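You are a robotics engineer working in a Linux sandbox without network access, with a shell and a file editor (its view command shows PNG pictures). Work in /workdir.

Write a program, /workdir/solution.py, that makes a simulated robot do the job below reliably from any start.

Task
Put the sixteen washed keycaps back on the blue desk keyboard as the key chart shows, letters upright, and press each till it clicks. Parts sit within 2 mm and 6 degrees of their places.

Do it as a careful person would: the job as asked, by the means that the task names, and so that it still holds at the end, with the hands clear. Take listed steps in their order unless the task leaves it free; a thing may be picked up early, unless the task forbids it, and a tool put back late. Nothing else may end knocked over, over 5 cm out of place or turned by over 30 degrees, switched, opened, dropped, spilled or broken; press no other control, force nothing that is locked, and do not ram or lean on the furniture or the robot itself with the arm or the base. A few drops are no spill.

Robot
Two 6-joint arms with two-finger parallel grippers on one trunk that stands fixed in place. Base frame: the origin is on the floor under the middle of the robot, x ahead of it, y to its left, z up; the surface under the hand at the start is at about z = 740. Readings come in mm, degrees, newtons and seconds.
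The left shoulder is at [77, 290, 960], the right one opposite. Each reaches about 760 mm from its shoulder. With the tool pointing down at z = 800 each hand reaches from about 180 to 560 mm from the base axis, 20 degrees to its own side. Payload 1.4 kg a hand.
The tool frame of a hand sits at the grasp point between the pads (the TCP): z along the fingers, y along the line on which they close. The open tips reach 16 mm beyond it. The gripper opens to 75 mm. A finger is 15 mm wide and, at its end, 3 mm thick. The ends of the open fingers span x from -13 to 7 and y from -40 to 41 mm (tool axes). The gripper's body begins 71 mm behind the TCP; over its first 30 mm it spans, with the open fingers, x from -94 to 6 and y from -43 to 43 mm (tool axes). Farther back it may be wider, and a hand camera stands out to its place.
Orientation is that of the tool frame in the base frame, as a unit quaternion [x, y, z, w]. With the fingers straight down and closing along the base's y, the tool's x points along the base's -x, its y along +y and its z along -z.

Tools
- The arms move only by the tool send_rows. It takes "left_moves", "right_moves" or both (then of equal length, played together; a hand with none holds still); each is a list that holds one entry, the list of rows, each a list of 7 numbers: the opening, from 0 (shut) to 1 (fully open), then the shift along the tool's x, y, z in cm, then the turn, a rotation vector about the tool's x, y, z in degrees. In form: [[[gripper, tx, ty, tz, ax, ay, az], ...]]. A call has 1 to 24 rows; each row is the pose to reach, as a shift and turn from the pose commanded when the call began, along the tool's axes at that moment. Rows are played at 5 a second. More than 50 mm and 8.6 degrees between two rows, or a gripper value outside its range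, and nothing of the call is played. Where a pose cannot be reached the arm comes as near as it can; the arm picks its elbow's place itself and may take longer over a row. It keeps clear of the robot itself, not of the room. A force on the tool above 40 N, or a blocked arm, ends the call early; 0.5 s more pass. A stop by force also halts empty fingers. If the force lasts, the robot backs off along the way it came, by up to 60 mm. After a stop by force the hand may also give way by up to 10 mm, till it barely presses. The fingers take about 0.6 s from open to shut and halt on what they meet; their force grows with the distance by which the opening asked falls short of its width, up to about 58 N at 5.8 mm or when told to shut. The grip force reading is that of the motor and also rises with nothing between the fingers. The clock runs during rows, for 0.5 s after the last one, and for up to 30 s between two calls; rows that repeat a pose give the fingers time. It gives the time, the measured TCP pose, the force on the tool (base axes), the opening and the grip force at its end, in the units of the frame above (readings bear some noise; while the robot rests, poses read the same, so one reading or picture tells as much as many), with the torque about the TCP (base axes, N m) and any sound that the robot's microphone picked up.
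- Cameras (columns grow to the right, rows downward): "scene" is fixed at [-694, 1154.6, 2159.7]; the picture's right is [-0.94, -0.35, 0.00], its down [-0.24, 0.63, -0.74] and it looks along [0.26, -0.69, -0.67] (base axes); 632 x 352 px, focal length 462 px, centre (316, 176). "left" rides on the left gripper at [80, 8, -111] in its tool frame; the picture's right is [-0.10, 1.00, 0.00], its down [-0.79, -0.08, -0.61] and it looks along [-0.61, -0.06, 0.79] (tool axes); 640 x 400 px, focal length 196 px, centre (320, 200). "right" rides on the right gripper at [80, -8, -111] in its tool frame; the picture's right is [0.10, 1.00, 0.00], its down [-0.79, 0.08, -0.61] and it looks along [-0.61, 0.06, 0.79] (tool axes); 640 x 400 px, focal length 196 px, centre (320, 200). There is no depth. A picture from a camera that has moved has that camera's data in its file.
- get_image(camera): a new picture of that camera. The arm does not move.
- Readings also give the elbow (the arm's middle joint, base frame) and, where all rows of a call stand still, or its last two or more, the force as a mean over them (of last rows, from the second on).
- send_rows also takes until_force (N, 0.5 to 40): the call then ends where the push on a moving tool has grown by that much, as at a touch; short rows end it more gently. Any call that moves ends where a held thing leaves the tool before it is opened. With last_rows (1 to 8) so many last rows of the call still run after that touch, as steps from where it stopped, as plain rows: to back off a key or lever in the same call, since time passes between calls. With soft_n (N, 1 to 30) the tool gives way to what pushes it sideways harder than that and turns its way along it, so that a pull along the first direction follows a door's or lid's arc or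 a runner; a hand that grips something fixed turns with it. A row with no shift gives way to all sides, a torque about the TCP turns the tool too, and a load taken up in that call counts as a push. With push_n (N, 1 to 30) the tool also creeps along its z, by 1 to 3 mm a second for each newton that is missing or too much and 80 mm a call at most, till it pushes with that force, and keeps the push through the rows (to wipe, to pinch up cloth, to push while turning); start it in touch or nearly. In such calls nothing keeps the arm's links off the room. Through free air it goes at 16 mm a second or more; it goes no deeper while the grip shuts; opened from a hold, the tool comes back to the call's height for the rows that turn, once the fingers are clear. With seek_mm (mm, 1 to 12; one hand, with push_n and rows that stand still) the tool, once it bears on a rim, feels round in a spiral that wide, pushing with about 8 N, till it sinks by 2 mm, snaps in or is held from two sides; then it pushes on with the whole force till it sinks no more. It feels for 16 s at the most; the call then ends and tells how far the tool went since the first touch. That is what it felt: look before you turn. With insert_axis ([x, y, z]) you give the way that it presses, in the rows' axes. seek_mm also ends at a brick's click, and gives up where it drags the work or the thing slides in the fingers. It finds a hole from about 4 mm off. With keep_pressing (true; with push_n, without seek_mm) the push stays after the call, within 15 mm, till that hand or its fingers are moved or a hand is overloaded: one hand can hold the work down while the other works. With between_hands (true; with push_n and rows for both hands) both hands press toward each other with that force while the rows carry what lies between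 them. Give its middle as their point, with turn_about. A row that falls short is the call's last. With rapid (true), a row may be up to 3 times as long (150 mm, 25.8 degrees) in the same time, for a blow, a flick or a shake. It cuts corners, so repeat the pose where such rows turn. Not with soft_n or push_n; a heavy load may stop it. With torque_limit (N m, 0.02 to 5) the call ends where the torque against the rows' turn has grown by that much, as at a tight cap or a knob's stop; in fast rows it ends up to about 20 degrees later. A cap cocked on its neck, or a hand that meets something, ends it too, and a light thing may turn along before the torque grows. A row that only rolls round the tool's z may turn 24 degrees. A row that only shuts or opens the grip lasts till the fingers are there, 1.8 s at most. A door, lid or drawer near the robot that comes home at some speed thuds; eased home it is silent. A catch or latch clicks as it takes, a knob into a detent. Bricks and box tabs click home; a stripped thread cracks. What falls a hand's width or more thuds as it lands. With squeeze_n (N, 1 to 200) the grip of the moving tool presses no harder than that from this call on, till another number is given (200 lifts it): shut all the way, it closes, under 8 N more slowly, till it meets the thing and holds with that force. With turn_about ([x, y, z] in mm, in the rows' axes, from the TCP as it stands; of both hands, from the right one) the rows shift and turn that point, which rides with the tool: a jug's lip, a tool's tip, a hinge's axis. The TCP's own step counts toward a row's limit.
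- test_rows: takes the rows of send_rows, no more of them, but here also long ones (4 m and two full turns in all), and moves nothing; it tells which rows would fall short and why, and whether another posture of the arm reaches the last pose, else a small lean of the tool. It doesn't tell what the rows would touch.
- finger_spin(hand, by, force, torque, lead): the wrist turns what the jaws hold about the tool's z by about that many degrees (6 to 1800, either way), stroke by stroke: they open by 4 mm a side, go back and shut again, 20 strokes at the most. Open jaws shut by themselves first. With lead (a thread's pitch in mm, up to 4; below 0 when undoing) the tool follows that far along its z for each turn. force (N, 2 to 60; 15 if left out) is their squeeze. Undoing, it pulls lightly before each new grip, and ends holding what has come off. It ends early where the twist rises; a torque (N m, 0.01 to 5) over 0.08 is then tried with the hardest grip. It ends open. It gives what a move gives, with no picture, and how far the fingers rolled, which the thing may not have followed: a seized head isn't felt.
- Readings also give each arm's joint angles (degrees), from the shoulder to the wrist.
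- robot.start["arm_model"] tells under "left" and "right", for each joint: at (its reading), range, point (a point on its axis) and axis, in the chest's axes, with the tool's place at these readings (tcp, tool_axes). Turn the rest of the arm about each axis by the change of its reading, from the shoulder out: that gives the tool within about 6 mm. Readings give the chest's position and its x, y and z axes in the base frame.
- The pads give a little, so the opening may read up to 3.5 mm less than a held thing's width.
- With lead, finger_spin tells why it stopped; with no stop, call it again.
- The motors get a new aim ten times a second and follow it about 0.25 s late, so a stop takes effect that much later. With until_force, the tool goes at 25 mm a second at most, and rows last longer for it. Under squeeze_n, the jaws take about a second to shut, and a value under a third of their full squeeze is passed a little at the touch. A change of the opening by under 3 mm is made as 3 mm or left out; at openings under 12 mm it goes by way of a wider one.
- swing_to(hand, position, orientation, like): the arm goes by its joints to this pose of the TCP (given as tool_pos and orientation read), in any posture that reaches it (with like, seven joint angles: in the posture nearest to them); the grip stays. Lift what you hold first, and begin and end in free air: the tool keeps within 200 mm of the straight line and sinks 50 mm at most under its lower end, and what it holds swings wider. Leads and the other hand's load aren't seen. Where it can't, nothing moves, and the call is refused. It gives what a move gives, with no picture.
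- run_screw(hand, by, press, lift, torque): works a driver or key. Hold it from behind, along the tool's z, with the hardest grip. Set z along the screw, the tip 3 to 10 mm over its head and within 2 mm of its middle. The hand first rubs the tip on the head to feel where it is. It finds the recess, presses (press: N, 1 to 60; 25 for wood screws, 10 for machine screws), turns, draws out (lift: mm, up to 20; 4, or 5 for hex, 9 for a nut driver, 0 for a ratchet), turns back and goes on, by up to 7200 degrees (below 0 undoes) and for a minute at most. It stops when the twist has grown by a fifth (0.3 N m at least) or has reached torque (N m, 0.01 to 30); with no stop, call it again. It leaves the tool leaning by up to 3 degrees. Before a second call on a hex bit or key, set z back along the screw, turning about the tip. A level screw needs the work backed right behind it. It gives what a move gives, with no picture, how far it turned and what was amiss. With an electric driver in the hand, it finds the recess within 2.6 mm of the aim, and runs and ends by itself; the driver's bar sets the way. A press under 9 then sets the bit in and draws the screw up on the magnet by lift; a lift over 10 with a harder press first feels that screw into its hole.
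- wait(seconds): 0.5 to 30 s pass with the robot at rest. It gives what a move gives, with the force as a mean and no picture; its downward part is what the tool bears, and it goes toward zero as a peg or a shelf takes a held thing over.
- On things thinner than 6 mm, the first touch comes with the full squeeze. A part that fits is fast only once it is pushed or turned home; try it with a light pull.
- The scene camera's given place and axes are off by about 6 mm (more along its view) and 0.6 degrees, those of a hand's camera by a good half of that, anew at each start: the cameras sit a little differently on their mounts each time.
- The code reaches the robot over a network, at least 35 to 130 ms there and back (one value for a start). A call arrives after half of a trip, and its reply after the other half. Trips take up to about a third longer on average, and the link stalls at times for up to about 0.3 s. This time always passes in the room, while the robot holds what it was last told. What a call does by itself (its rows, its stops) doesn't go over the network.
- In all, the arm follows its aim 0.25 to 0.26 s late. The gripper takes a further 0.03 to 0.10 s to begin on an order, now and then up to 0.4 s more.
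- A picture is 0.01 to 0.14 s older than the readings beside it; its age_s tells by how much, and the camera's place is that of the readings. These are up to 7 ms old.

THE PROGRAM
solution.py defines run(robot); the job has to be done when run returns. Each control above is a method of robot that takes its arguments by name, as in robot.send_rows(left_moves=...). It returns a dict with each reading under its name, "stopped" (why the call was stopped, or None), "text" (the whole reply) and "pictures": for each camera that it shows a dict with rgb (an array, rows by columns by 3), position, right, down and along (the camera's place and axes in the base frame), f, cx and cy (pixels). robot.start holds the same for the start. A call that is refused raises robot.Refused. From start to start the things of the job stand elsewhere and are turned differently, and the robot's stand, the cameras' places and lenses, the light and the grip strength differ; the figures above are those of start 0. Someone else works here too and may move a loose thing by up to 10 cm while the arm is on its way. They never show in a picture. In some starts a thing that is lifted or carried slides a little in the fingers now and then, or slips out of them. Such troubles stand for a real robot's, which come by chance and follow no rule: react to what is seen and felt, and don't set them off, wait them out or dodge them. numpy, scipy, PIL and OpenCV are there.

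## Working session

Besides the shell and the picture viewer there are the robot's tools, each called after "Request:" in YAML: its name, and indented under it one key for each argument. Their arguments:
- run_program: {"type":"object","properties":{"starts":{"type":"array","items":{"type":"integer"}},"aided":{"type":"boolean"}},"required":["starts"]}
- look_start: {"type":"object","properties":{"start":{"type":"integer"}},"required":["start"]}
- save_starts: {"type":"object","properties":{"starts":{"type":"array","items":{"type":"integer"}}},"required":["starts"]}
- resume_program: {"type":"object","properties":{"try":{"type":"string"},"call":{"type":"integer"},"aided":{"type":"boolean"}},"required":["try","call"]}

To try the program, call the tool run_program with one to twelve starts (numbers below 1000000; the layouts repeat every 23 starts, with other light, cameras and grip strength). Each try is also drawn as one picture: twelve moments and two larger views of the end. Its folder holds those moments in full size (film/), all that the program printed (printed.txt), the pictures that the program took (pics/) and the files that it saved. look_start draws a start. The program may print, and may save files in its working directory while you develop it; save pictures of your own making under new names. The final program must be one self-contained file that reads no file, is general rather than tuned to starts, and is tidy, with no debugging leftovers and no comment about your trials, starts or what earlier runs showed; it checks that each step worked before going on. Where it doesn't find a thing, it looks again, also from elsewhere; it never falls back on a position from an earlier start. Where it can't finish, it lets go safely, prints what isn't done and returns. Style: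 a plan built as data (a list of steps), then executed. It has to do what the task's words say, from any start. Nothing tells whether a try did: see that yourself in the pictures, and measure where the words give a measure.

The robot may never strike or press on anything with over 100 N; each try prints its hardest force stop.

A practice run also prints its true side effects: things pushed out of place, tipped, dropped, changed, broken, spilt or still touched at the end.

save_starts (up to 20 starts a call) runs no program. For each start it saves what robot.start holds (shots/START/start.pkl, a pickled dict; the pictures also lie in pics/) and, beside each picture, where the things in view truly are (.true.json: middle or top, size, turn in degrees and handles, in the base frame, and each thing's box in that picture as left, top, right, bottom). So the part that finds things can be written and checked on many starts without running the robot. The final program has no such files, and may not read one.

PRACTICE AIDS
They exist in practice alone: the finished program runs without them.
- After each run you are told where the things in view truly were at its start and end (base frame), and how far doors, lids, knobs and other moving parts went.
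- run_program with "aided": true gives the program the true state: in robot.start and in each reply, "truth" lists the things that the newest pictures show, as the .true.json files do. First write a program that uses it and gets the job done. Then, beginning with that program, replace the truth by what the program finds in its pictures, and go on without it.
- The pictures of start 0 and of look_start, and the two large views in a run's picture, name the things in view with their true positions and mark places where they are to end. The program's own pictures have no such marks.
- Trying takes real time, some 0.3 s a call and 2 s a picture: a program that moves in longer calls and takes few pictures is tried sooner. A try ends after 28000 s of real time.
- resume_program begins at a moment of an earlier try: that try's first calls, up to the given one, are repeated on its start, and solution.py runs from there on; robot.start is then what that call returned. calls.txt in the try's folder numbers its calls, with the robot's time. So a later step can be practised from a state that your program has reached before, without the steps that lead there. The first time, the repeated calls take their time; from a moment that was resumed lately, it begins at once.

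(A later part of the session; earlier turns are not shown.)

```bash
cd /workdir && cat src/p6_job.py
```

```text
# ---------------------------------------------------------------- the job

CARRY_SQUEEZE, PUSH_SQUEEZE = 10, 14
PUSH_FORCES = (6, 12, 17, 22, 27)
WIDTH_SLOPE = 5 / 11  # by how much a cap narrows for each millimetre of height
SURVEY_SPOTS = [np.array([x, y]) for x in (480, 300, 620) for y in (100, -100, 300, -300)]


class Job:
    """The steps of the plan."""

    def __init__(self, robot):
        self.scene = Scene()
        self.planner = Planner(self.scene)
        self.arms = {side: Arm(robot, side, self.scene.estimate) for side in SIDES}

    # ---- getting about and looking

    def park(self, side):
        arm = self.arms[side]
        if not arm.parked:
            arm.travel(shift(270, 450 * SIDES[side], 950) @ DOWN, 880)
            arm.parked = True

    def use(self, side):
        """This arm, with the other one out of its way."""
        for other in SIDES.keys() - {side}:
            self.park(other)
        return self.arms[side]

    def view(self, side, T):
        """Take in what the camera shows from this pose; tell whether that includes the keyboard."""
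        arm = self.use(side)
        arm.asked_opening = FULL_OPENING
        arm.travel(T, TRAVEL_HEIGHT)
        arm.set_opening(FULL_OPENING)
        picture = arm.look()
        found = self.scene.see_keyboard(picture)
        if self.scene.has_keyboard:
            self.scene.see_table(picture)
        if found:
            self.scene.see_stems(picture)
        return picture, found

    def view_spot(self, spot, height, rank=0, sides=SIDES):
        views = [(cost + self.arms[side].parked, side, T)
                 for cost, side, T in self.planner.viewpoints(spot, height) if side in sides]
        if not views:
            return None, False
        return self.view(*sorted(views, key=first)[rank % len(views)][1:])

    def measure_fingers(self, side):
        """Find where the camera truly sits, from pictures of the fingers against bare table."""
        arm = self.use(side)
        for x, y in ((260, 380), (250, 220), (330, 300), (400, 120), (260, 60), (450, 250)):
            arm.travel(shift(x, y * SIDES[side], 840) @ turn("y", 195), TRAVEL_HEIGHT)
            pictures = []
            for opening in (FULL_OPENING, 58, 42, 26):
                arm.set_opening(opening)
                pictures.append(arm.look())
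            mount = fit_mount(pictures)
            if mount is not None:
                arm.mount = mount
                return
        raise Trouble(f"the {side} fingers do not show clearly")

    def find_keyboard(self):
        last = self.scene.pose("keyboard")[:2, 3] if self.scene.has_keyboard else (420, 0)
        for spot in [last, *SURVEY_SPOTS]:
            picture, found = self.view_spot(spot, 900)
            if found:
                return
            guesses = keyboard_guesses(picture, self.scene.camera(picture), set(WASHED) - self.scene.seated) if picture else []
            if guesses and self.view_spot(guesses[0][:2, 3], 850)[1]:
                return
        raise Trouble("the keyboard is not to be seen")

    def learn_arm(self, side):
        """Look at the keyboard from several postures, which shows the arm's errors."""
        for rank, (along, height) in enumerate(((0, 860), (70, 830), (-70, 830), (0, 900))):
            self.view_spot(apply(self.scene.pose("keyboard"), (along, 0, 0))[:2], height, rank, [side])

    def find_caps(self, names):
        """Look where these caps were last, at what lies unread, and round the table, till they are found."""
        scene = self.scene
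        for rank, height in enumerate((820, 810, 840)):
            visited = []
            while missing := [name for name in names if name not in scene.lying | scene.on_stem | scene.seated]:
                last = [scene.place(name) for name in missing if name in scene.estimate.placed]
                near = last[0] if last else scene.pose("keyboard")[:2, 3]
                unread, others = (sorted(spots, key=lambda spot: length(spot - near)) for spots in (scene.unread, SURVEY_SPOTS))
                views = [(spot, height + 20) for spot in last] + [(spot, height) for spot in unread]
                views += [(spot, height + 60) for spot in others]
                reach = 250 if len(last) == len(missing) else math.inf
                views = [(spot, z) for spot, z in views
                         if length(spot - near) < reach and all(length(spot - other) > 20 for other in visited)]
                if not views:
                    break
                visited.append(views[0][0])
                self.view_spot(*views[0], rank)

    def inspect(self):
        """Make sure that each cap that has clicked shows on its stem, with its legend upright."""
        scene = self.scene
        scene.on_stem -= scene.seated
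        for rank, name in itertools.product(range(3), WASHED):
            if name in scene.seated - scene.on_stem:
                self.view_spot(scene.slot(KEYS[name])[:2, 3], 835, rank)
        scene.seated &= scene.on_stem

    # ---- handling a cap

    def hover_over(self, arm, key, grasp):
        """Bring the open hand over the cap and make sure that the grasp still suits it."""
        scene, planned = self.scene, self.scene.pose(key.name)
        hover = shift(z=HOVER) @ pick_pose(planned, grasp)
        arm.asked_opening = pick_opening(grasp)
        arm.travel(hover, hover[2, 3] + 5)
        arm.shake(arm.aim(hover))
        picture = arm.look()
        scene.see_keyboard(picture)
        if key.name not in scene.see_table(picture) and not (key.name in scene.lying and scene.track_cap(picture, key)):
            scene.lying.discard(key.name)
            raise Moved("it is not where it was")
        change = between(planned, scene.pose(key.name))
        if length(change[:3]) > 15 or length(change[3:]) > 15:
            raise Moved("it has been moved")
        if self.planner.pick_cost(key, scene.pose(key.name), grasp) == math.inf:
            raise Moved("there is no longer room for the hand")

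    def close_in(self, arm, key, grasp, height, tolerance):
        """Bring the open fingers to this height over their grasp, by what the camera shows."""
        for _ in range(3):
            arm.settle(shift(z=height) @ pick_pose(self.scene.pose(key.name), grasp), tolerance, 3)
            picture = arm.look()
            self.scene.see_keyboard(picture, search=False)
            self.scene.track_cap(picture, key)
            miss = arm.tip()[:3, 3] - pick_pose(self.scene.pose(key.name), grasp)[:3, 3] - (0, 0, height)
            if length(miss[:2]) < tolerance[0] + 0.8 and abs(miss[2]) < tolerance[1] + 0.5:
                return

    def grip(self, arm, key, grasp):
        """Shut the fingers on the cap; give its pose in the tip's frame, or None if the grip is a poor one."""
        T = self.scene.pose(key.name)
        hold = inverse(T) @ arm.tip()
        arm.set_opening(0, squeeze_n=CARRY_SQUEEZE)
        arm.set_opening(0)
        height = (grasp.width - arm.opening) / WIDTH_SLOPE
        if not upright(T) or grasp.skew:
            return inverse(grasp.hold) if grasp.width - 4 < arm.opening < pick_opening(grasp) - 7.5 else None
        if 1.5 < height < 10:
            self.scene.estimate.feel(arm.side, arm.q, lowest_edge(grasp.pitch), TABLE + height)
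        if abs(height - GRIP_HEIGHT) > 2:
            return None
        across = grasp.hold[:3, 1]  # the fingers centre the cap and square it
        hold = turn("z", math.degrees(math.asin(np.cross(hold[:3, 1], across)[2]))) @ hold
        hold[:3, 3] -= across * (across @ hold[:3, 3])
        hold[2, 3] += height - apply(hold, lowest_edge(grasp.pitch))[2]
        return inverse(hold)

    def pick(self, arm, key, grasp):
        """Grip the cap and lift it."""
        self.hover_over(arm, key, grasp)
        self.close_in(arm, key, grasp, 13, (2.0, 2.5))
        for _ in range(3):
            self.close_in(arm, key, grasp, 0, (1.2, 1.0))
            held = self.grip(arm, key, grasp)
            if held is not None:
                break
            arm.set_opening(pick_opening(grasp))
            if not self.scene.track_cap(arm.look(), key):
                self.scene.lying.discard(key.name)
                raise Trouble("it got away from the fingers")
        else:
            raise Trouble("no good grip on it")
        arm.load = Load(key, grasp, held, arm.opening)
        self.scene.lying.discard(key.name)
        arm.rise(arm.tip()[2, 3] + CARRY_HEIGHT - TABLE, step=6)

    def check_load(self, arm, picture):
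        """Make sure that the cap is still held as it was, and note by its legend how it has slid."""
        key, _, held, opening = arm.load
        if abs(arm.opening - opening) > 1.6:
            raise Trouble("it has slid in the fingers")
        top = inverse(arm.mount) @ held @ shift(z=CAP_HEIGHT)
        if key.legend is not None and picture.sharpness(top) > 0.85:
            score, offset = find_legend(picture, top, key, 5)
            along = np.cross(held[1, :3], (0, 0, 1))  # the only level way in which the fingers let it slide
            if score > 0.7:
                arm.load = arm.load._replace(pose=held @ shift(*along * (along[:2] @ offset)))

    def release(self, arm, room):
        """Open the fingers by so much on each side and draw them up and out."""
        arm.load = None
        arm.set_opening(arm.opening + 2 * room)
        arm.shake(arm.aim(shift(z=12) @ arm.tip()), 1.2)
        arm.rise(TRAVEL_HEIGHT - 15)

    def set_down(self, arm, goal, check=True):
        """Carry the load to this pose on the table and let it go."""
        key, _, held, _ = arm.load
        T = goal @ inverse(held)
        arm.travel(shift(z=CARRY_HEIGHT - TABLE) @ T, step=25)
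        picture = arm.look()
        self.scene.see_keyboard(picture)
        self.scene.see_table(picture)
        if check and not self.planner.is_free(key, goal[:2, 3], 12):
            raise Moved("the spot for it is no longer free")
        arm.settle(shift(z=10) @ T, (3, 2), 2)
        arm.settle(T, (3, 1.2), 3)
        if tilt(goal) < 1:
            self.scene.estimate.put(key.name, goal, 3)
            self.scene.lying.add(key.name)
        else:
            self.scene.estimate.lose(key.name, goal)
        self.release(arm, FINGER_ROOM + 1)

    def sight_keyboard(self, arm):
        """Where the fingers hide the keys, look from nearer the keyboard's middle."""
        board, tip = self.scene.pose("keyboard"), arm.tip()
        in_view = apply(inverse(board), apply(tip, (45, 0, 0)))[:2]
        aside = board[:2, :2] @ (np.clip(in_view, (-95, -20), (95, 20)) - in_view)
        T = shift(*aside, CARRY_HEIGHT + CAP_HEIGHT - tip[2, 3]) @ tip
        if self.planner.reach_cost(arm.side, T) < math.inf:
            arm.travel(T, T[2, 3], step=25)
        if not self.scene.see_keyboard(arm.look()):
            raise KeyboardGone("the keyboard is not where it was")

    def line_up(self, arm, key, held):
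        """Bring the hand to just over the cap's stem; give the tip's pose for the cap to be home."""
        scene, low, hidden = self.scene, False, False
        for tries in range(8):
            cost, held = self.planner.stem_cost(key, arm.side, arm.load.pose if arm.load else held)
            if cost == math.inf:
                raise Moved("the hand can no longer reach the stem")
            home, base = scene.slot(key) @ inverse(held), held[:3, 3]
            over = shift(z=CAP_HEIGHT + 4) @ home
            miss, askew = length((apply(arm.tip(), base) - apply(over, base))[:2]), length(between(arm.tip(), over)[3:])
            if low and miss < 1.2 + 0.15 * tries and askew < 1.6 + 0.25 * tries:
                return home, base
            low = miss < 12 and askew < 12
            if low:
                arm.settle(over, (0.9, 1.5), 3, base)
            else:
                carry = shift(z=CARRY_HEIGHT - KEY_TOPS - 4) @ over
                arm.travel(carry, carry[2, 3], step=25)
            picture = arm.look()
            if arm.load:
                self.check_load(arm, picture)
            scene.estimate.loosen("keyboard", 0.3)
            if not scene.see_keyboard(picture) and not hidden:
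                self.sight_keyboard(arm)
                low, hidden = False, True
        raise Trouble("the hand does not come to rest over the stem")

    def push_home(self, arm, key, held):
        """Come down over the stem and push, harder and harder, till the cap clicks."""
        for _ in range(2):
            home, base = self.line_up(arm, key, held)
            arm.clicked = False
            try:
                arm.settle(shift(z=5) @ home, (1.0, 2.0), 3, base)
                for force in PUSH_FORCES if arm.tip()[2, 3] < home[2, 3] + 9 else ():
                    if not arm.clicked:
                        arm.push(home, force, squeeze_n=PUSH_SQUEEZE)
                arm.shake(arm.aim(arm.tip()), 1.2)
            except Trouble:
                if not arm.clicked:
                    raise
            self.scene.estimate.loosen("keyboard", 1.5)
            if arm.clicked:
                return self.scene.seated.add(key.name)
            arm.rise(CARRY_HEIGHT + GRIP_HEIGHT, step=5)
        raise Trouble("it does not click")

    # ---- the planner's moves

    def insert(self, arm, key, move):
        """Take the cap to its stem, push it home and let it go."""
        self.pick(arm, key, move.grasp)
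        self.push_home(arm, key, arm.load.pose)
        self.release(arm, 1.7)

    def carry(self, arm, key, move):
        """Take the cap to another place on the table."""
        self.pick(arm, key, move.grasp)
        self.set_down(arm, move.goal)

    def drag(self, arm, key, move):
        """With shut fingers behind it, draw the cap over the table."""
        way = (move.goal - self.scene.pose(key.name))[:2, 3]
        self.hover_over(arm, key, move.grasp)
        for height in (13, 0):
            self.close_in(arm, key, move.grasp, height, (2.0, 1.5))
        start = pick_pose(self.scene.pose(key.name), move.grasp)
        self.scene.lying.discard(key.name)
        self.scene.estimate.lose(key.name, move.goal)
        for distance in np.linspace(length(way) + 7, 0, 5, endpoint=False)[::-1]:
            arm.settle(shift(*way * distance / length(way)) @ start, (5, 2), 1)
        arm.rise(TRAVEL_HEIGHT - 15)

    def press(self, arm, key, move):
        """With shut fingers, push home a cap that has fallen onto its stem."""
        self.scene.on_stem.discard(key.name)
        arm.set_opening(0)
        self.push_home(arm, key, inverse(shift(z=CAP_HEIGHT - GRIP_HEIGHT) @ move.grasp.hold))
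        arm.rise(TRAVEL_HEIGHT - 15)

    def let_go(self, arm):
        """Free the hand; a cap that it still holds goes back on the table."""
        for tries_left in (2, 1, 0):
            if arm.load:
                key, grasp, held, _ = arm.load
                with contextlib.suppress(Trouble):
                    arm.rise(CARRY_HEIGHT + GRIP_HEIGHT)
                    spots = self.planner.free_spots(key, arm.tip()[:2, 3])
                    rest = resting(key, self.scene.pose(key.name))
                    goal = self.planner.best_spot(key, spots, rest, [grasp._replace(skew=0)])[1]
                    self.set_down(arm, self.scene.pose(key.name) if goal is None else goal, tries_left)
        arm.rise(TRAVEL_HEIGHT - 15)

    def seat(self, name, limit):
        """Bring one cap home, by way of free spots where that is needed, unless a move costs over `limit`."""
        key, failed = KEYS[name], []
        for _ in range(12):
            self.find_caps([name])
            if name in self.scene.seated:
                return
            if name not in self.scene.lying | self.scene.on_stem:
                raise Trouble("it is not to be seen")
            move = self.planner.next_move(key, failed)
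            if move.cost > limit and move.action != "press":
                return
            arm = self.use(move.grasp.side)
            try:
                getattr(self, move.action)(arm, key, move)
            except Trouble as trouble:
                if not isinstance(trouble, Moved):
                    failed.append(move.grasp)
                self.let_go(arm)
                if isinstance(trouble, KeyboardGone):
                    self.find_keyboard()
        raise Trouble("it would not go home")


def make_plan():
    """The steps in their order, each a method of Job and its arguments."""
    return [
        *((Job.measure_fingers, side) for side in SIDES),
        (Job.find_keyboard,),
        *((Job.learn_arm, side) for side in SIDES),
        (Job.find_caps, WASHED),
        *((Job.seat, name, limit) for limit in (3.5, math.inf) for name in WASHED),
        (Job.inspect,),
        *((Job.seat, name, math.inf) for name in WASHED),
        *((Job.park, side) for side in SIDES),
    ]


def run(robot):
    job = Job(robot)
    for step, *arguments in make_plan():
        try:
            step(job, *arguments)
        except Trouble as trouble:
            print(f"{step.__name__} {arguments}: {trouble}")
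    print("not done:", [name for name in WASHED if name not in job.scene.seated])
```

```bash
cd /workdir && cat src/p5_plan.py
```

```text
# ---------------------------------------------------------------- choosing grasps and viewpoints

GRIP_HEIGHT = 5.5  # of the fingers' lowest edge over the cap's base
FINGER_ROOM = 4.5  # beside a cap, for each open finger
HOVER = 45.0
CARRY_HEIGHT = KEY_TOPS + 18
TRAVEL_HEIGHT = 805.0
PITCHES = (12, -12, 20, -20, 27, -27, 33, -33, 38, 43, 47)
GRIPPER_BODY = np.r_[box((4, -46, -96), (-48, 0, 48), (-87, -120)), box((-5, -87), (-40, 40), (-190, -260))]
CAMERA_BODY = apply(shift(78, 0, -127) @ turn("y", -37.5), box((-13, 13), (-21, 21), (0, -26)))
HAND_BODY = np.r_[GRIPPER_BODY, CAMERA_BODY]
TRUNK = (shift(0, 0, 890), (140, 450, 30))

Grasp = namedtuple("Grasp", "side hold width pitch skew")  # hold: the tip's pose in the cap's frame
Move = namedtuple("Move", "cost action grasp goal")  # goal: the cap's pose on the table afterwards
NO_MOVE = Move(math.inf, None, None, None)


def lowest_edge(pitch):
    """The point of the fingers' ends that meets a cap's sloping sides."""
    return np.array([math.copysign(5, pitch), 0, 0])


def hand_points(opening):
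    """Points on the outside of the hand, in the tip's frame."""
    fingers = [(x, sign * (opening / 2 + thickness), -up)
               for up, thickness in ((0, 2.6), (8, 3.8), (16, 5), (24, 6.3), (40, 11), (60, 19))
               for x in (5, -up / 2, -5 - up) for sign in (1, -1)]
    return np.r_[fingers, HAND_BODY]


def box_distance(points, T, half):
    """The distance from the nearest of the points to a box with its middle at T."""
    outside = np.abs(apply(inverse(T), points)) - half
    return float((np.linalg.norm(np.maximum(outside, 0), axis=1) + np.minimum(outside.max(1), 0)).min())


def shortfall(value, least, ample):
    """A cost that rises from 0 at `ample` to 1 at `least`, and is infinite below."""
    return math.inf if value < least else max(0.0, (ample - value) / (ample - least)) ** 2


def pick_pose(T, grasp):
    """The tip's pose for gripping a cap that lies at T; the closing fingers undo a skew."""
    return T @ turn("z", grasp.skew) @ grasp.hold


def pick_opening(grasp):
    skew = math.radians(abs(grasp.skew))
    return grasp.width and grasp.width * (math.cos(skew) + math.sin(skew)) + 2 * FINGER_ROOM


def doubt(grasp, failed):
    """A cost for each grasp like this one that has failed."""
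    return 2 * sum(grasp.side == other.side and length(between(grasp.hold, other.hold)[3:]) < 45 for other in failed)


def grasps(key, T):
    """Ways to hold a cap that lies at T by two opposite sides."""
    for side, yaw, pitch in itertools.product(SIDES, (0, 90, 180, 270), PITCHES):
        width = 2 * key.half if yaw % 180 else 18.0
        across = (T @ turn("z", yaw))[:3, 1]
        if width > 45 or abs(across[2]) > 0.3:
            continue
        if upright(T):
            hold = level(0, 0, GRIP_HEIGHT, yaw) @ turn("y", 180 - pitch) @ shift(*-lowest_edge(pitch))
        else:
            frame = level(*apply(T, (0, 0, 1)), math.degrees(math.atan2(-across[0], across[1])))
            hold = inverse(T) @ frame @ turn("y", 180 - pitch) @ shift(z=3.5)
        yield Grasp(side, hold, width, pitch, 0)


def hooks(key, T, way):
    """Ways to set shut fingers behind a cap that lies at T, so as to draw it along this direction."""
    fingers = hand_points(0)[:-len(HAND_BODY)]
    for side, lean, roll in itertools.product(SIDES, (0, 20, 30, 38, 45), (0, -90, 90)):
        x, y, _ = middle(T) - SHOULDER[side]
        hand = turn("z", math.degrees(math.atan2(y, x))) @ turn("y", -lean) @ turn("z", roll) @ DOWN
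        hand[2, 3] = TABLE + 3 - apply(hand, fingers)[:, 2].min()
        for gap in range(12, 100, 3):
            pose = shift(*(middle(T)[:2] - gap * way)) @ hand
            if box_distance(apply(pose, fingers), T @ shift(z=CAP_HEIGHT / 2), (key.half, 9, 5.5)) > 5:
                yield Grasp(side, inverse(T) @ pose, 0, lean, 0)
                break


def grasp_cost(grasp):
    return (grasp.pitch / 25) ** 2 + 0.4 * (grasp.width > 19) + abs(grasp.skew) / 10


def resting(key, T):
    """A cap with the orientation of T on the table, over the origin."""
    return on_table(key, shift(*-middle(T)) @ T)


def tumbles(key, T, grasp):
    """Tilts in which to let go of an overturned cap so that it falls on a face nearer its base."""
    goal, slack = (SIDE_TILT, 22) if tilt(T) > 150 else (0, 42)
    for pitch in PITCHES:
        rest = resting(key, pick_pose(T, grasp) @ turn("y", grasp.pitch - pitch) @ inverse(grasp.hold))
        if abs(tilt(rest) - goal) < slack:
            lowest = apply(rest @ grasp.hold, hand_points(grasp.width)[:6])[:, 2].min()
            cost = 4 * ((tilt(rest) - goal) / slack) ** 2 + (pitch / 30) ** 2
            yield cost, shift(z=max(1.0, TABLE + 3 - lowest)) @ rest


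class Planner:
    """Rates poses of the hands for reach and clearance, and picks the next move of a cap."""

    def __init__(self, scene):
        self.scene = scene

    def reach_cost(self, side, T):
        q = self.scene.estimate.joints(side, T)
        across = -SIDES[side] * T[1, 3]
        return (shortfall(joint_room(q), 5, 15) + 2 * shortfall(q[2] - STRAIGHT_ELBOW, 20, 50)
                + shortfall(260 - across, 0, 160))

    def pose_cost(self, side, T, opening, name=None, on_keyboard=False):
        """How awkward it is to come down to this pose; the cap `name` is no obstacle."""
        cost = self.reach_cost(side, T)
        if cost == math.inf:
            return cost
        cost = max(cost, self.reach_cost(side, shift(z=HOVER) @ T))
        points = apply(T, hand_points(opening))
        body = points[-len(HAND_BODY):]
        cost += shortfall(body[:, 2].min() - TABLE, 8, 30) + shortfall(points[:, 2].min() - TABLE, 1, 2)
        for part, least in ((GRIPPER_BODY, 14), (CAMERA_BODY, 3)):
            cost += 2 * shortfall(min(box_distance(apply(T, part) + (0, 0, up), *TRUNK) for up in (0, HOVER)), least, least + 20)
        if not self.scene.has_keyboard or cost == math.inf:
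            return cost
        board = self.scene.pose("keyboard") @ shift(z=-13)
        cost += shortfall(box_distance(body, board, (*BOARD_HALF, 13)), 3, 20)
        if on_keyboard:
            return cost
        cost += 2 * shortfall(box_distance(points, board, (*BOARD_HALF, 13)), -2, 8)
        for other in self.scene.lying - {name}:
            place = self.scene.pose(other) @ shift(z=CAP_HEIGHT / 2)
            if length(place[:2, 3] - T[:2, 3]) < 220:
                cost += 2 * shortfall(box_distance(points, place, (KEYS[other].half, 9, 5.5)), -4, 6)
        low = points[(points[:, 2] < TABLE + 45) & (np.linalg.norm(points[:, :2] - T[:2, 3], axis=1) > 25)]
        return cost + 0.1 * np.count_nonzero(~self.scene.is_bare(low))

    def pick_cost(self, key, T, grasp):
        return self.pose_cost(grasp.side, pick_pose(T, grasp), pick_opening(grasp), key.name)

    def is_free(self, key, spot, margin=22):
        """Whether there is bare table all round the spot, away from the keyboard and the other caps."""
        room = key.half + margin
        ring = box(np.linspace(-room, room, 7), np.linspace(-room, room, 7), (0,))[:, :2]
        ring = ring[np.linalg.norm(ring, axis=1) <= room + 1]
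        return (box_distance([(*spot, KEY_TOPS)], self.scene.pose("keyboard"), (*BOARD_HALF, 1)) > room + 10
                and self.scene.is_bare(spot + ring).all()
                and all(length(spot - self.scene.place(other)) > room + KEYS[other].half
                        for other in self.scene.lying - {key.name}))

    def is_way_free(self, key, T, goal):
        """Whether a cap can slide from pose T to the goal without meeting anything."""
        ring = box(np.linspace(-key.half, key.half, 7), (-9, 0, 9), (CAP_HEIGHT / 2,))
        swept = np.concatenate([apply(T + (goal - T) * share, ring) for share in np.linspace(0.25, 1, 6)])
        ahead = swept[np.abs(apply(inverse(T), swept)[:, :2] / (key.half + 16, 25)).max(1) > 1]
        return (box_distance(swept, self.scene.pose("keyboard") @ shift(z=-13), (*BOARD_HALF, 13)) > 0
                and self.scene.is_bare(ahead).sum() >= 0.8 * len(ahead)
                and all(box_distance(swept, self.scene.pose(other), (KEYS[other].half, 9, 11)) > 8
                        for other in self.scene.lying - {key.name}))

    def free_spots(self, key, *places):
        """Free spots with what it costs to go by them between these places, cheapest first."""
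        spots = [spot for spot in box(range(240, 580, 30), range(-360, 361, 30), (0,))[:, :2] if self.is_free(key, spot)]
        return sorted(((sum(length(spot - place) for place in places) / 400, spot) for spot in spots), key=first)

    def best_spot(self, key, spots, rest, needs, limit=math.inf):
        """The cheapest way to stand the cap as `rest` on a spot, so that it suits the grasps `needs`."""
        best = math.inf, None
        for way, spot in spots:
            for yaw in range(0, 360, 30) if way < limit else ():
                cost, goal = way, level(*spot, 0, yaw) @ rest
                for grasp in needs:
                    cost += self.pick_cost(key, goal, grasp) if cost < limit else 0
                if cost < limit:
                    best, limit = (cost, goal), cost
        return best

    def stem_cost(self, key, side, held):
        """The cost of bringing a cap so held to its stem, and the pose held: a blank cap fits both ways round."""
        if abs(held[1, 0]) > 0.7 and held[0, 2] > 0.49:  # the fingers' backs would lie on the next row of keys
            return math.inf, held
        options = [(0.0, held), (0.3 if key.legend is None else math.inf, held @ turn("z", 180))]
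        return min(((cost + self.pose_cost(side, self.scene.slot(key) @ inverse(pose), 18, on_keyboard=True), pose)
                    for cost, pose in cheapest(options, 2)), key=first)

    def endings(self, key, T, grasp):
        """What a grasp can achieve, and at what cost: the stem for an upright cap, else a tumble."""
        if upright(T):
            return [(2 * grasp_cost(grasp) + self.stem_cost(key, grasp.side, inverse(grasp.hold))[0], None)]
        return list(tumbles(key, T, grasp))

    def direct(self, key, T, failed, spots):
        """The cheapest move that takes the cap straight to an ending."""
        moves = [(self.pick_cost(key, T, grasp) + doubt(grasp, failed) + cost, grasp, goal)
                 for grasp in grasps(key, T) for cost, goal in self.endings(key, T, grasp)]
        best = NO_MOVE
        for cost, grasp, goal in cheapest(moves, 6):
            if goal is not None:
                more, goal = self.best_spot(key, spots, goal, [grasp], best.cost - cost)
                cost += more
            if cost < best.cost:
                best = Move(cost, "insert" if goal is None else "carry", grasp, goal)
        return best

    def relay(self, key, T, failed, spots, best):
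        """A move to a free spot from which an ending can be reached, if that is cheaper than `best`."""
        skews = (0, -14, 14, -28, 28) if best.cost > 5 and key.half < 10 and abs(T[2, 2]) > 0.9 else (0,)
        picks = [(self.pick_cost(key, T, grasp) + doubt(grasp, failed) + grasp_cost(grasp) / 2, grasp)
                 for grasp in (grasp._replace(skew=skew) for grasp in grasps(key, T) for skew in skews)]
        ends = [(cost + doubt(grasp, failed), grasp) for grasp in grasps(key, T) for cost, _ in self.endings(key, T, grasp)]
        for (pick, now), (end, later) in itertools.product(cheapest(picks, 4), cheapest(ends, 4)):
            cost = pick + end + 2
            more, goal = self.best_spot(key, spots, resting(key, T), [later, now._replace(skew=0)], best.cost - cost)
            if cost + more < best.cost:
                best = Move(cost + more, "carry", now, goal)
        return best

    def drag(self, key, T, failed):
        """The cheapest move that draws the cap over the table to where it can be gripped."""
        options = []
        for angle, distance in itertools.product(np.radians(range(0, 360, 20)), (30, 50, 70)):
            way = np.array([math.cos(angle), math.sin(angle)])
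            goal = shift(*distance * way) @ T
            if self.is_way_free(key, T, goal):
                grip = min(self.pick_cost(key, goal, grasp) + grasp_cost(grasp) for grasp in grasps(key, goal))
                options.append((min(grip, 8 + min(length(goal[:2, 3] - p[:2]) for p in SHOULDER.values()) / 50), way, goal))
        moves = [(4 + grip + self.pick_cost(key, T, hook) + self.pick_cost(key, goal, hook) + grasp_cost(hook) / 2
                  + doubt(hook, failed), "drag", hook, goal)
                 for grip, way, goal in cheapest(options, 20) for hook in hooks(key, T, way)]
        return Move(*min(moves + [NO_MOVE], key=first))

    def next_move(self, key, failed):
        """The best next move of a cap that is not yet home, given the grasps that have failed."""
        if key.name in self.scene.on_stem:
            T = self.scene.slot(key)
            best = Move(*min(((self.endings(key, T, grasp)[0][0] + doubt(grasp, failed), "press", grasp, None)
                              for grasp in grasps(key, T)), key=first))
        else:
            T = self.scene.pose(key.name)
            spots = self.free_spots(key, T[:2, 3], self.scene.slot(key)[:2, 3])
            best = self.relay(key, T, failed, spots, self.direct(key, T, failed, spots))
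            if best.cost > 12:
                best = min(best, self.drag(key, T, failed), key=first)
        if best.cost == math.inf:
            raise Trouble("no hand can bring it to its stem")
        return best

    def viewpoints(self, spot, height):
        """Sides and poses from which a hand's camera looks down on the spot, best first."""
        views = []
        for side, swing, back in itertools.product(SIDES, (0, -45, 45, -90, 90), range(0, 200, 30)):
            out = np.asarray(spot, float) - SHOULDER[side][:2]
            yaw = math.degrees(math.atan2(out[1], out[0])) + swing
            T = level(*(spot - back * out / length(out)), height, yaw) @ shift(28) @ DOWN
            cost = self.pose_cost(side, T, FULL_OPENING, on_keyboard=True) + back / 40 + abs(swing) / 90
            views.append((cost, side, swing, T))
        best = {}
        for cost, side, swing, T in cheapest(views, len(views)):
            best.setdefault((side, swing), (cost, side, T))
        return list(best.values())
```

```bash
cd /workdir && cat src/p1_base.py
```

```text
"""Put the sixteen washed keycaps back on the keyboard and press each till it clicks.

The hand cameras find the keyboard and read the loose caps. A Kalman filter learns from every
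picture how far each arm truly lies from its readings. Each cap is gripped by two side faces,
carried low to its stem and pushed down till it clicks.

Units are mm, degrees and newtons; a pose is a 4 x 4 matrix. A hand's pose is that of its tip, the
middle of the fingers' ends. A cap's frame lies in its open base, x along the legend and z up.
"""
import base64
import contextlib
import itertools
import math
from collections import namedtuple

import cv2
import numpy as np
from scipy.ndimage import map_coordinates
from scipy.spatial.transform import Rotation
from scipy.special import ndtr

# ---------------------------------------------------------------- the keyboard and its caps

TABLE = 740.0
KEY_TOPS = 766.0
KEY_PITCH = 19.05
BOARD_HALF = (149.0, 54.0)
CAP_HEIGHT = 11.0
CAP_TAPER = 2.3

CHART = (
    "Esc 1 2 3 4 5 6 7 8 9 0 - = Back:2",
    "Tab:1.5 Q W E R T Y U I O P [ ] \\:1.5",
    "Caps:1.75 A S D F G H J K L ; ' Enter:2.25",
    "Shift:2.25 Z X C V B N M , . / RShift:2.75",
    "Ctrl:1.25 Fn:1.25 Alt:1.25 Space:6.25 RAlt:1.25 RFn:1.25 Menu:1.25 RCtrl:1.25",
)
WASHED = "Space Tab Back Enter W R Y P D G K C B M 3 7".split()

# All legends as they lie on the keyboard: a one-bit PNG of SHEET_SCALE pixels a millimetre.
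SHEET_SCALE = 3
SHEET_PNG = """
@SHEET@
"""

Key = namedtuple("Key", "name x y half colour legend")


def read_chart():
    """Each key's place on the keyboard, half length, colour and legend."""
    png = np.frombuffer(base64.b64decode(SHEET_PNG), np.uint8)
    sheet = cv2.imdecode(png, cv2.IMREAD_GRAYSCALE).astype(np.float32) / 255
    sheet = cv2.GaussianBlur(sheet, (0, 0), 0.45 * SHEET_SCALE)
    keys = {}
    for row, line in enumerate(CHART):
        left = -7.5
        for word in line.split():
            name, _, units = word.partition(":")
            units = float(units or 1)
            x, y = (left + units / 2) * KEY_PITCH, (2 - row) * KEY_PITCH
            half = (units * KEY_PITCH - 1.05) / 2
            colour = "orange" if name in ("Esc", "Enter") else "cream" if units in (1, 6.25) else "grey"
            size = (2 * round(SHEET_SCALE * min(half - 3.5, 12.5)) + 1, 11 * SHEET_SCALE)
            centre = ((sheet.shape[1] - 1) / 2 + x * SHEET_SCALE, (sheet.shape[0] - 1) / 2 - y * SHEET_SCALE)
            legend = None if name == "Space" else cv2.getRectSubPix(sheet, size, centre)
            keys[name] = Key(name, x, y, half, colour, legend)
            left += units
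    return keys


KEYS = read_chart()


class Trouble(Exception):
    """A step did not work."""


class Moved(Trouble):
    """A thing is not where the move was planned for."""


class KeyboardGone(Moved):
    """The keyboard does not show where it should."""


# ---------------------------------------------------------------- geometry

def nudge(v):
    """The pose of a shift v[:3] and a rotation vector v[3:]."""
    T = np.eye(4)
    T[:3, :3] = cv2.Rodrigues(np.radians(v[3:]))[0]
    T[:3, 3] = v[:3]
    return T


def shift(x=0.0, y=0.0, z=0.0):
    T = np.eye(4)
    T[:3, 3] = x, y, z
    return T


def turn(axis, angle):
    i, j = {"x": (1, 2), "y": (2, 0), "z": (0, 1)}[axis]
    c, s = math.cos(math.radians(angle)), math.sin(math.radians(angle))
    T = np.eye(4)
    T[i, i], T[i, j], T[j, i], T[j, j] = c, -s, s, c
    return T


def level(x, y, z, yaw):
    return shift(x, y, z) @ turn("z", yaw)


def inverse(T):
    U = np.eye(4)
    U[:3, :3] = T[:3, :3].T
    U[:3, 3] = -T[:3, 3] @ T[:3, :3]
    return U


def apply(T, points):
    return np.asarray(points, float) @ T[:3, :3].T + T[:3, 3]


def between(A, B):
    """The shift and rotation vector that lead from pose A to pose B, in A's axes."""
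    T = inverse(A) @ B
    return np.r_[T[:3, 3], np.degrees(cv2.Rodrigues(T[:3, :3])[0].ravel())]


def heading(T):
    return math.degrees(math.atan2(T[1, 0], T[0, 0]))


def length(v):
    return float(np.linalg.norm(v))


def first(option):
    return option[0]


def cheapest(options, count):
    """Of options that begin with their cost, so many of the cheapest that are possible at all."""
    return sorted((option for option in options if option[0] < math.inf), key=first)[:count]


def box(xs, ys, zs):
    return np.array(list(itertools.product(xs, ys, zs)), float)


def cap_corners(key, margin=0.0):
    """The four corners of the cap's base, then those of its top."""
    ring = np.array([(-1, -1), (1, -1), (1, 1), (-1, 1)])
    base = np.array([key.half, 9.0]) + margin
    return np.r_[np.c_[ring * base, np.zeros(4)], np.c_[ring * (base - CAP_TAPER), np.full(4, CAP_HEIGHT)]]


def jacobian(function, x, step):
    value = function(x)
    columns = [(function(x + d) - value) / d.sum() for d in np.eye(len(x)) * step]
    return value, np.array(columns).T


def robust_fit(residuals, spread, rounds=8):
    """The parameters, expected within `spread` of zero, that make the residuals small.

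    The residuals are in units of their noise; large ones count less. Also gives their mean cost.
    """
    spread = np.asarray(spread, float)
    x = np.zeros(len(spread))
    for _ in range(rounds):
        r, J = jacobian(residuals, x, 0.03)
        weighted = J.T / (1 + (r / 2) ** 2)
        step = np.linalg.solve(weighted @ J + np.diag(spread ** -2), weighted @ r + x / spread ** 2)
        x -= step / max(1.0, np.abs(step[:3]).max() / 8)
        if np.abs(step).max() < 0.03:
            break
    return x, float(np.log1p((residuals(x) / 2) ** 2).mean())


# ---------------------------------------------------------------- the arms' kinematics

SIDES = {"left": 1, "right": -1}
DOWN = turn("y", 180)
TCP_TO_TIP = shift(2, 0, 16)
WRIST_TO_TIP = shift(44, 0, 166.3) @ TCP_TO_TIP
SHOULDER = {side: np.array([60.0, 300.0 * sign, 960.0]) for side, sign in SIDES.items()}
SHOULDER_OFFSET, UPPER_ARM, FOREARM, WRIST = 20.0, 264.0, math.hypot(245, 60), 74.0
STRAIGHT_ELBOW = math.degrees(math.atan2(60, 245))
JOINT_LOW = np.array([-148, -88, STRAIGHT_ELBOW, -88, 2, -118])
JOINT_HIGH = np.array([173, 118, 175, 88, 178, 118])


def link_angles(q):
    """Upper arm and forearm from straight up, the wrist from straight down, in radians."""
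    return math.radians(q[1]), math.radians(q[1] + q[2] - STRAIGHT_ELBOW), math.radians(q[1] + q[2] + q[3] - 180)


def forward(side, q):
    """The tip's pose at these six joint angles."""
    sign = SIDES[side]
    upper, fore, wrist = link_angles(q)
    out = SHOULDER_OFFSET + UPPER_ARM * math.sin(upper) + FOREARM * math.sin(fore) - WRIST * math.sin(wrist)
    up = UPPER_ARM * math.cos(upper) + FOREARM * math.cos(fore) - WRIST * math.cos(wrist)
    return (level(*SHOULDER[side], -sign * q[0]) @ shift(out, 0, up) @ turn("y", math.degrees(wrist))
            @ turn("x", sign * (q[4] - 90)) @ turn("z", sign * q[5]) @ DOWN @ WRIST_TO_TIP)


def backward(side, T):
    """The joint angles for this pose of the tip; out of reach, the elbow comes out straight."""
    sign = SIDES[side]
    x, y, z = T[:3, 3] - T[:3, :3] @ WRIST_TO_TIP[:3, 3] - SHOULDER[side]
    swing = math.degrees(math.atan2(y, x))
    M = turn("z", -swing) @ T @ DOWN
    wrist = math.atan2(M[0, 2], M[2, 2])
    out = math.hypot(x, y) - SHOULDER_OFFSET + WRIST * math.sin(wrist)
    up = z + WRIST * math.cos(wrist)
    cosine = (out ** 2 + up ** 2 - UPPER_ARM ** 2 - FOREARM ** 2) / (2 * UPPER_ARM * FOREARM)
    bend = math.acos(max(-1.0, min(1.0, cosine)))
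    upper = math.degrees(math.atan2(out, up) - math.atan2(FOREARM * math.sin(bend), UPPER_ARM + FOREARM * math.cos(bend)))
    elbow = math.degrees(bend) + STRAIGHT_ELBOW
    return np.array([-sign * swing, upper, elbow, math.degrees(wrist) + 180 - upper - elbow,
                     90 - sign * math.degrees(math.asin(max(-1.0, min(1.0, M[1, 2])))),
                     sign * math.degrees(math.atan2(M[1, 0], M[1, 1]))])


def joint_room(q):
    """Degrees to the nearest limit of a joint."""
    return float(min((q - JOINT_LOW).min(), (JOINT_HIGH - q).min()))


# ---------------------------------------------------------------- where arms and things truly are

class Estimate:
    """A Kalman filter over both arms' errors and the places of the keyboard and the caps.

    An arm's errors are its joints' offsets, their sag, a shift of its base, a shift of its hand, and
    a remainder that holds only near the present posture. A thing has x, y and a turn about z.
    """

    ARM_SPREAD = np.array([2, 2, 2, 2, 2, 2] + [1, 1, 1] + [6, 6, 6, 0.2, 0.2, 0.2]
                          + [1, 1, 1, 0.4, 0.4, 0.4] + [0.8, 0.8, 0.8, 0.15, 0.15, 0.15])
    REMAINDER = slice(21, 27)

    def __init__(self):
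        sizes = dict.fromkeys(SIDES, len(self.ARM_SPREAD)) | dict.fromkeys(["keyboard", *WASHED], 3)
        ends = np.cumsum(list(sizes.values()))
        self.index = {name: np.arange(end - size, end) for (name, size), end in zip(sizes.items(), ends)}
        self.x = np.zeros(ends[-1])
        self.P = np.diag(np.r_[self.ARM_SPREAD, self.ARM_SPREAD, np.ones(3 + 3 * len(WASHED))] ** 2)
        self.placed = {}
        self.posture = {}

    @staticmethod
    def joint_errors(q, errors):
        upper, fore, wrist = map(math.sin, link_angles(q))
        return errors[:6] + np.r_[0, errors[6:9] * (upper + fore - 1.2, fore - 0.8, -2 * wrist), 0, 0]

    def tip(self, side, q, errors=None):
        """Where the tip truly is at these joint readings."""
        e = self.x[self.index[side]] if errors is None else errors
        return nudge(e[9:15]) @ forward(side, q + self.joint_errors(q, e)) @ nudge(e[15:21] + e[self.REMAINDER])

    def joints(self, side, T):
        """The joint readings at which the tip truly is at this pose."""
        e = self.x[self.index[side]]
        q = backward(side, inverse(nudge(e[9:15])) @ T @ inverse(nudge(e[15:21] + e[self.REMAINDER])))
        return q - self.joint_errors(q - e[:6], e)

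    def pose(self, name, offset=None):
        x, y, yaw = self.x[self.index[name]] if offset is None else offset
        T = turn("z", yaw) @ self.placed[name]
        T[:3, 3] = self.placed[name][:3, 3] + (x, y, 0)
        return T

    def put(self, name, T, spread=30.0):
        """Forget where the thing was; it is now at about this pose."""
        i = self.index[name]
        self.placed[name] = T
        self.x[i] = self.P[i, :] = self.P[:, i] = 0
        self.loosen(name, spread)

    def lose(self, name, T):
        """The thing has fallen from about this pose."""
        self.put(name, shift(*T[:2, 3], TABLE))

    def loosen(self, name, spread):
        i = self.index[name]
        self.P[i, i] += np.array([1, 1, 0.25]) * spread ** 2

    def moved(self, side, q):
        """The remainder of an arm's error fades as its posture changes."""
        keep = 0.98 * math.exp(-length(q - self.posture.get(side, q)) / 40)
        i = self.index[side][self.REMAINDER]
        self.x[i] *= keep
        self.P[i, :] *= keep
        self.P[:, i] *= keep
        self.P[i, i] += (1 - keep ** 2) * self.ARM_SPREAD[self.REMAINDER] ** 2
        self.posture[side] = q

    def update(self, index, residuals, gate=math.inf):
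        """Take in residuals, in units of their noise, unless they surprise by more than `gate`."""
        before = x = self.x[index]
        for _ in range(4):
            r, J = jacobian(residuals, x, 0.01)
            innovation = J @ (x - before) - r
            cross = self.P[:, index] @ J.T
            S = J @ cross[index] + np.eye(len(r))
            weights = np.linalg.solve(S, innovation)
            x = before + cross[index] @ weights
        if (x - before) @ J.T @ weights > gate:
            return False
        self.x += cross @ weights
        self.P -= cross @ np.linalg.solve(S, cross.T)
        self.P = (self.P + self.P.T) / 2
        return True

    def feel(self, side, q, point, height):
        """Take in that this point of the hand is at this height."""
        self.update(self.index[side], lambda e: (apply(self.tip(side, q, e), [point])[:, 2] - height) / 0.6, gate=30)

    def see(self, picture, name, rough, points, pixels, noise):
        """Take in that these points of a thing show at these pixels.

        If that cannot be where the thing was, it has been moved to about the pose `rough`.
        """
        def residuals(x):
            camera = self.tip(picture.side, picture.q, x[:-3]) @ picture.mount
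            return (picture.project(inverse(camera) @ self.pose(name, x[-3:]), points) - pixels).ravel() / noise

        index = np.r_[self.index[picture.side], self.index[name]]
        if name in self.placed:
            change = between(self.pose(name), rough)
            if length(change[:3]) < 70 and length(change[3:]) < 20 and self.update(index, residuals, gate=30):
                return True
        kept = self.x.copy(), self.P.copy(), dict(self.placed)
        self.put(name, rough)
        if self.update(index, residuals, gate=60):
            return True
        self.x, self.P, self.placed = kept
        return False
```

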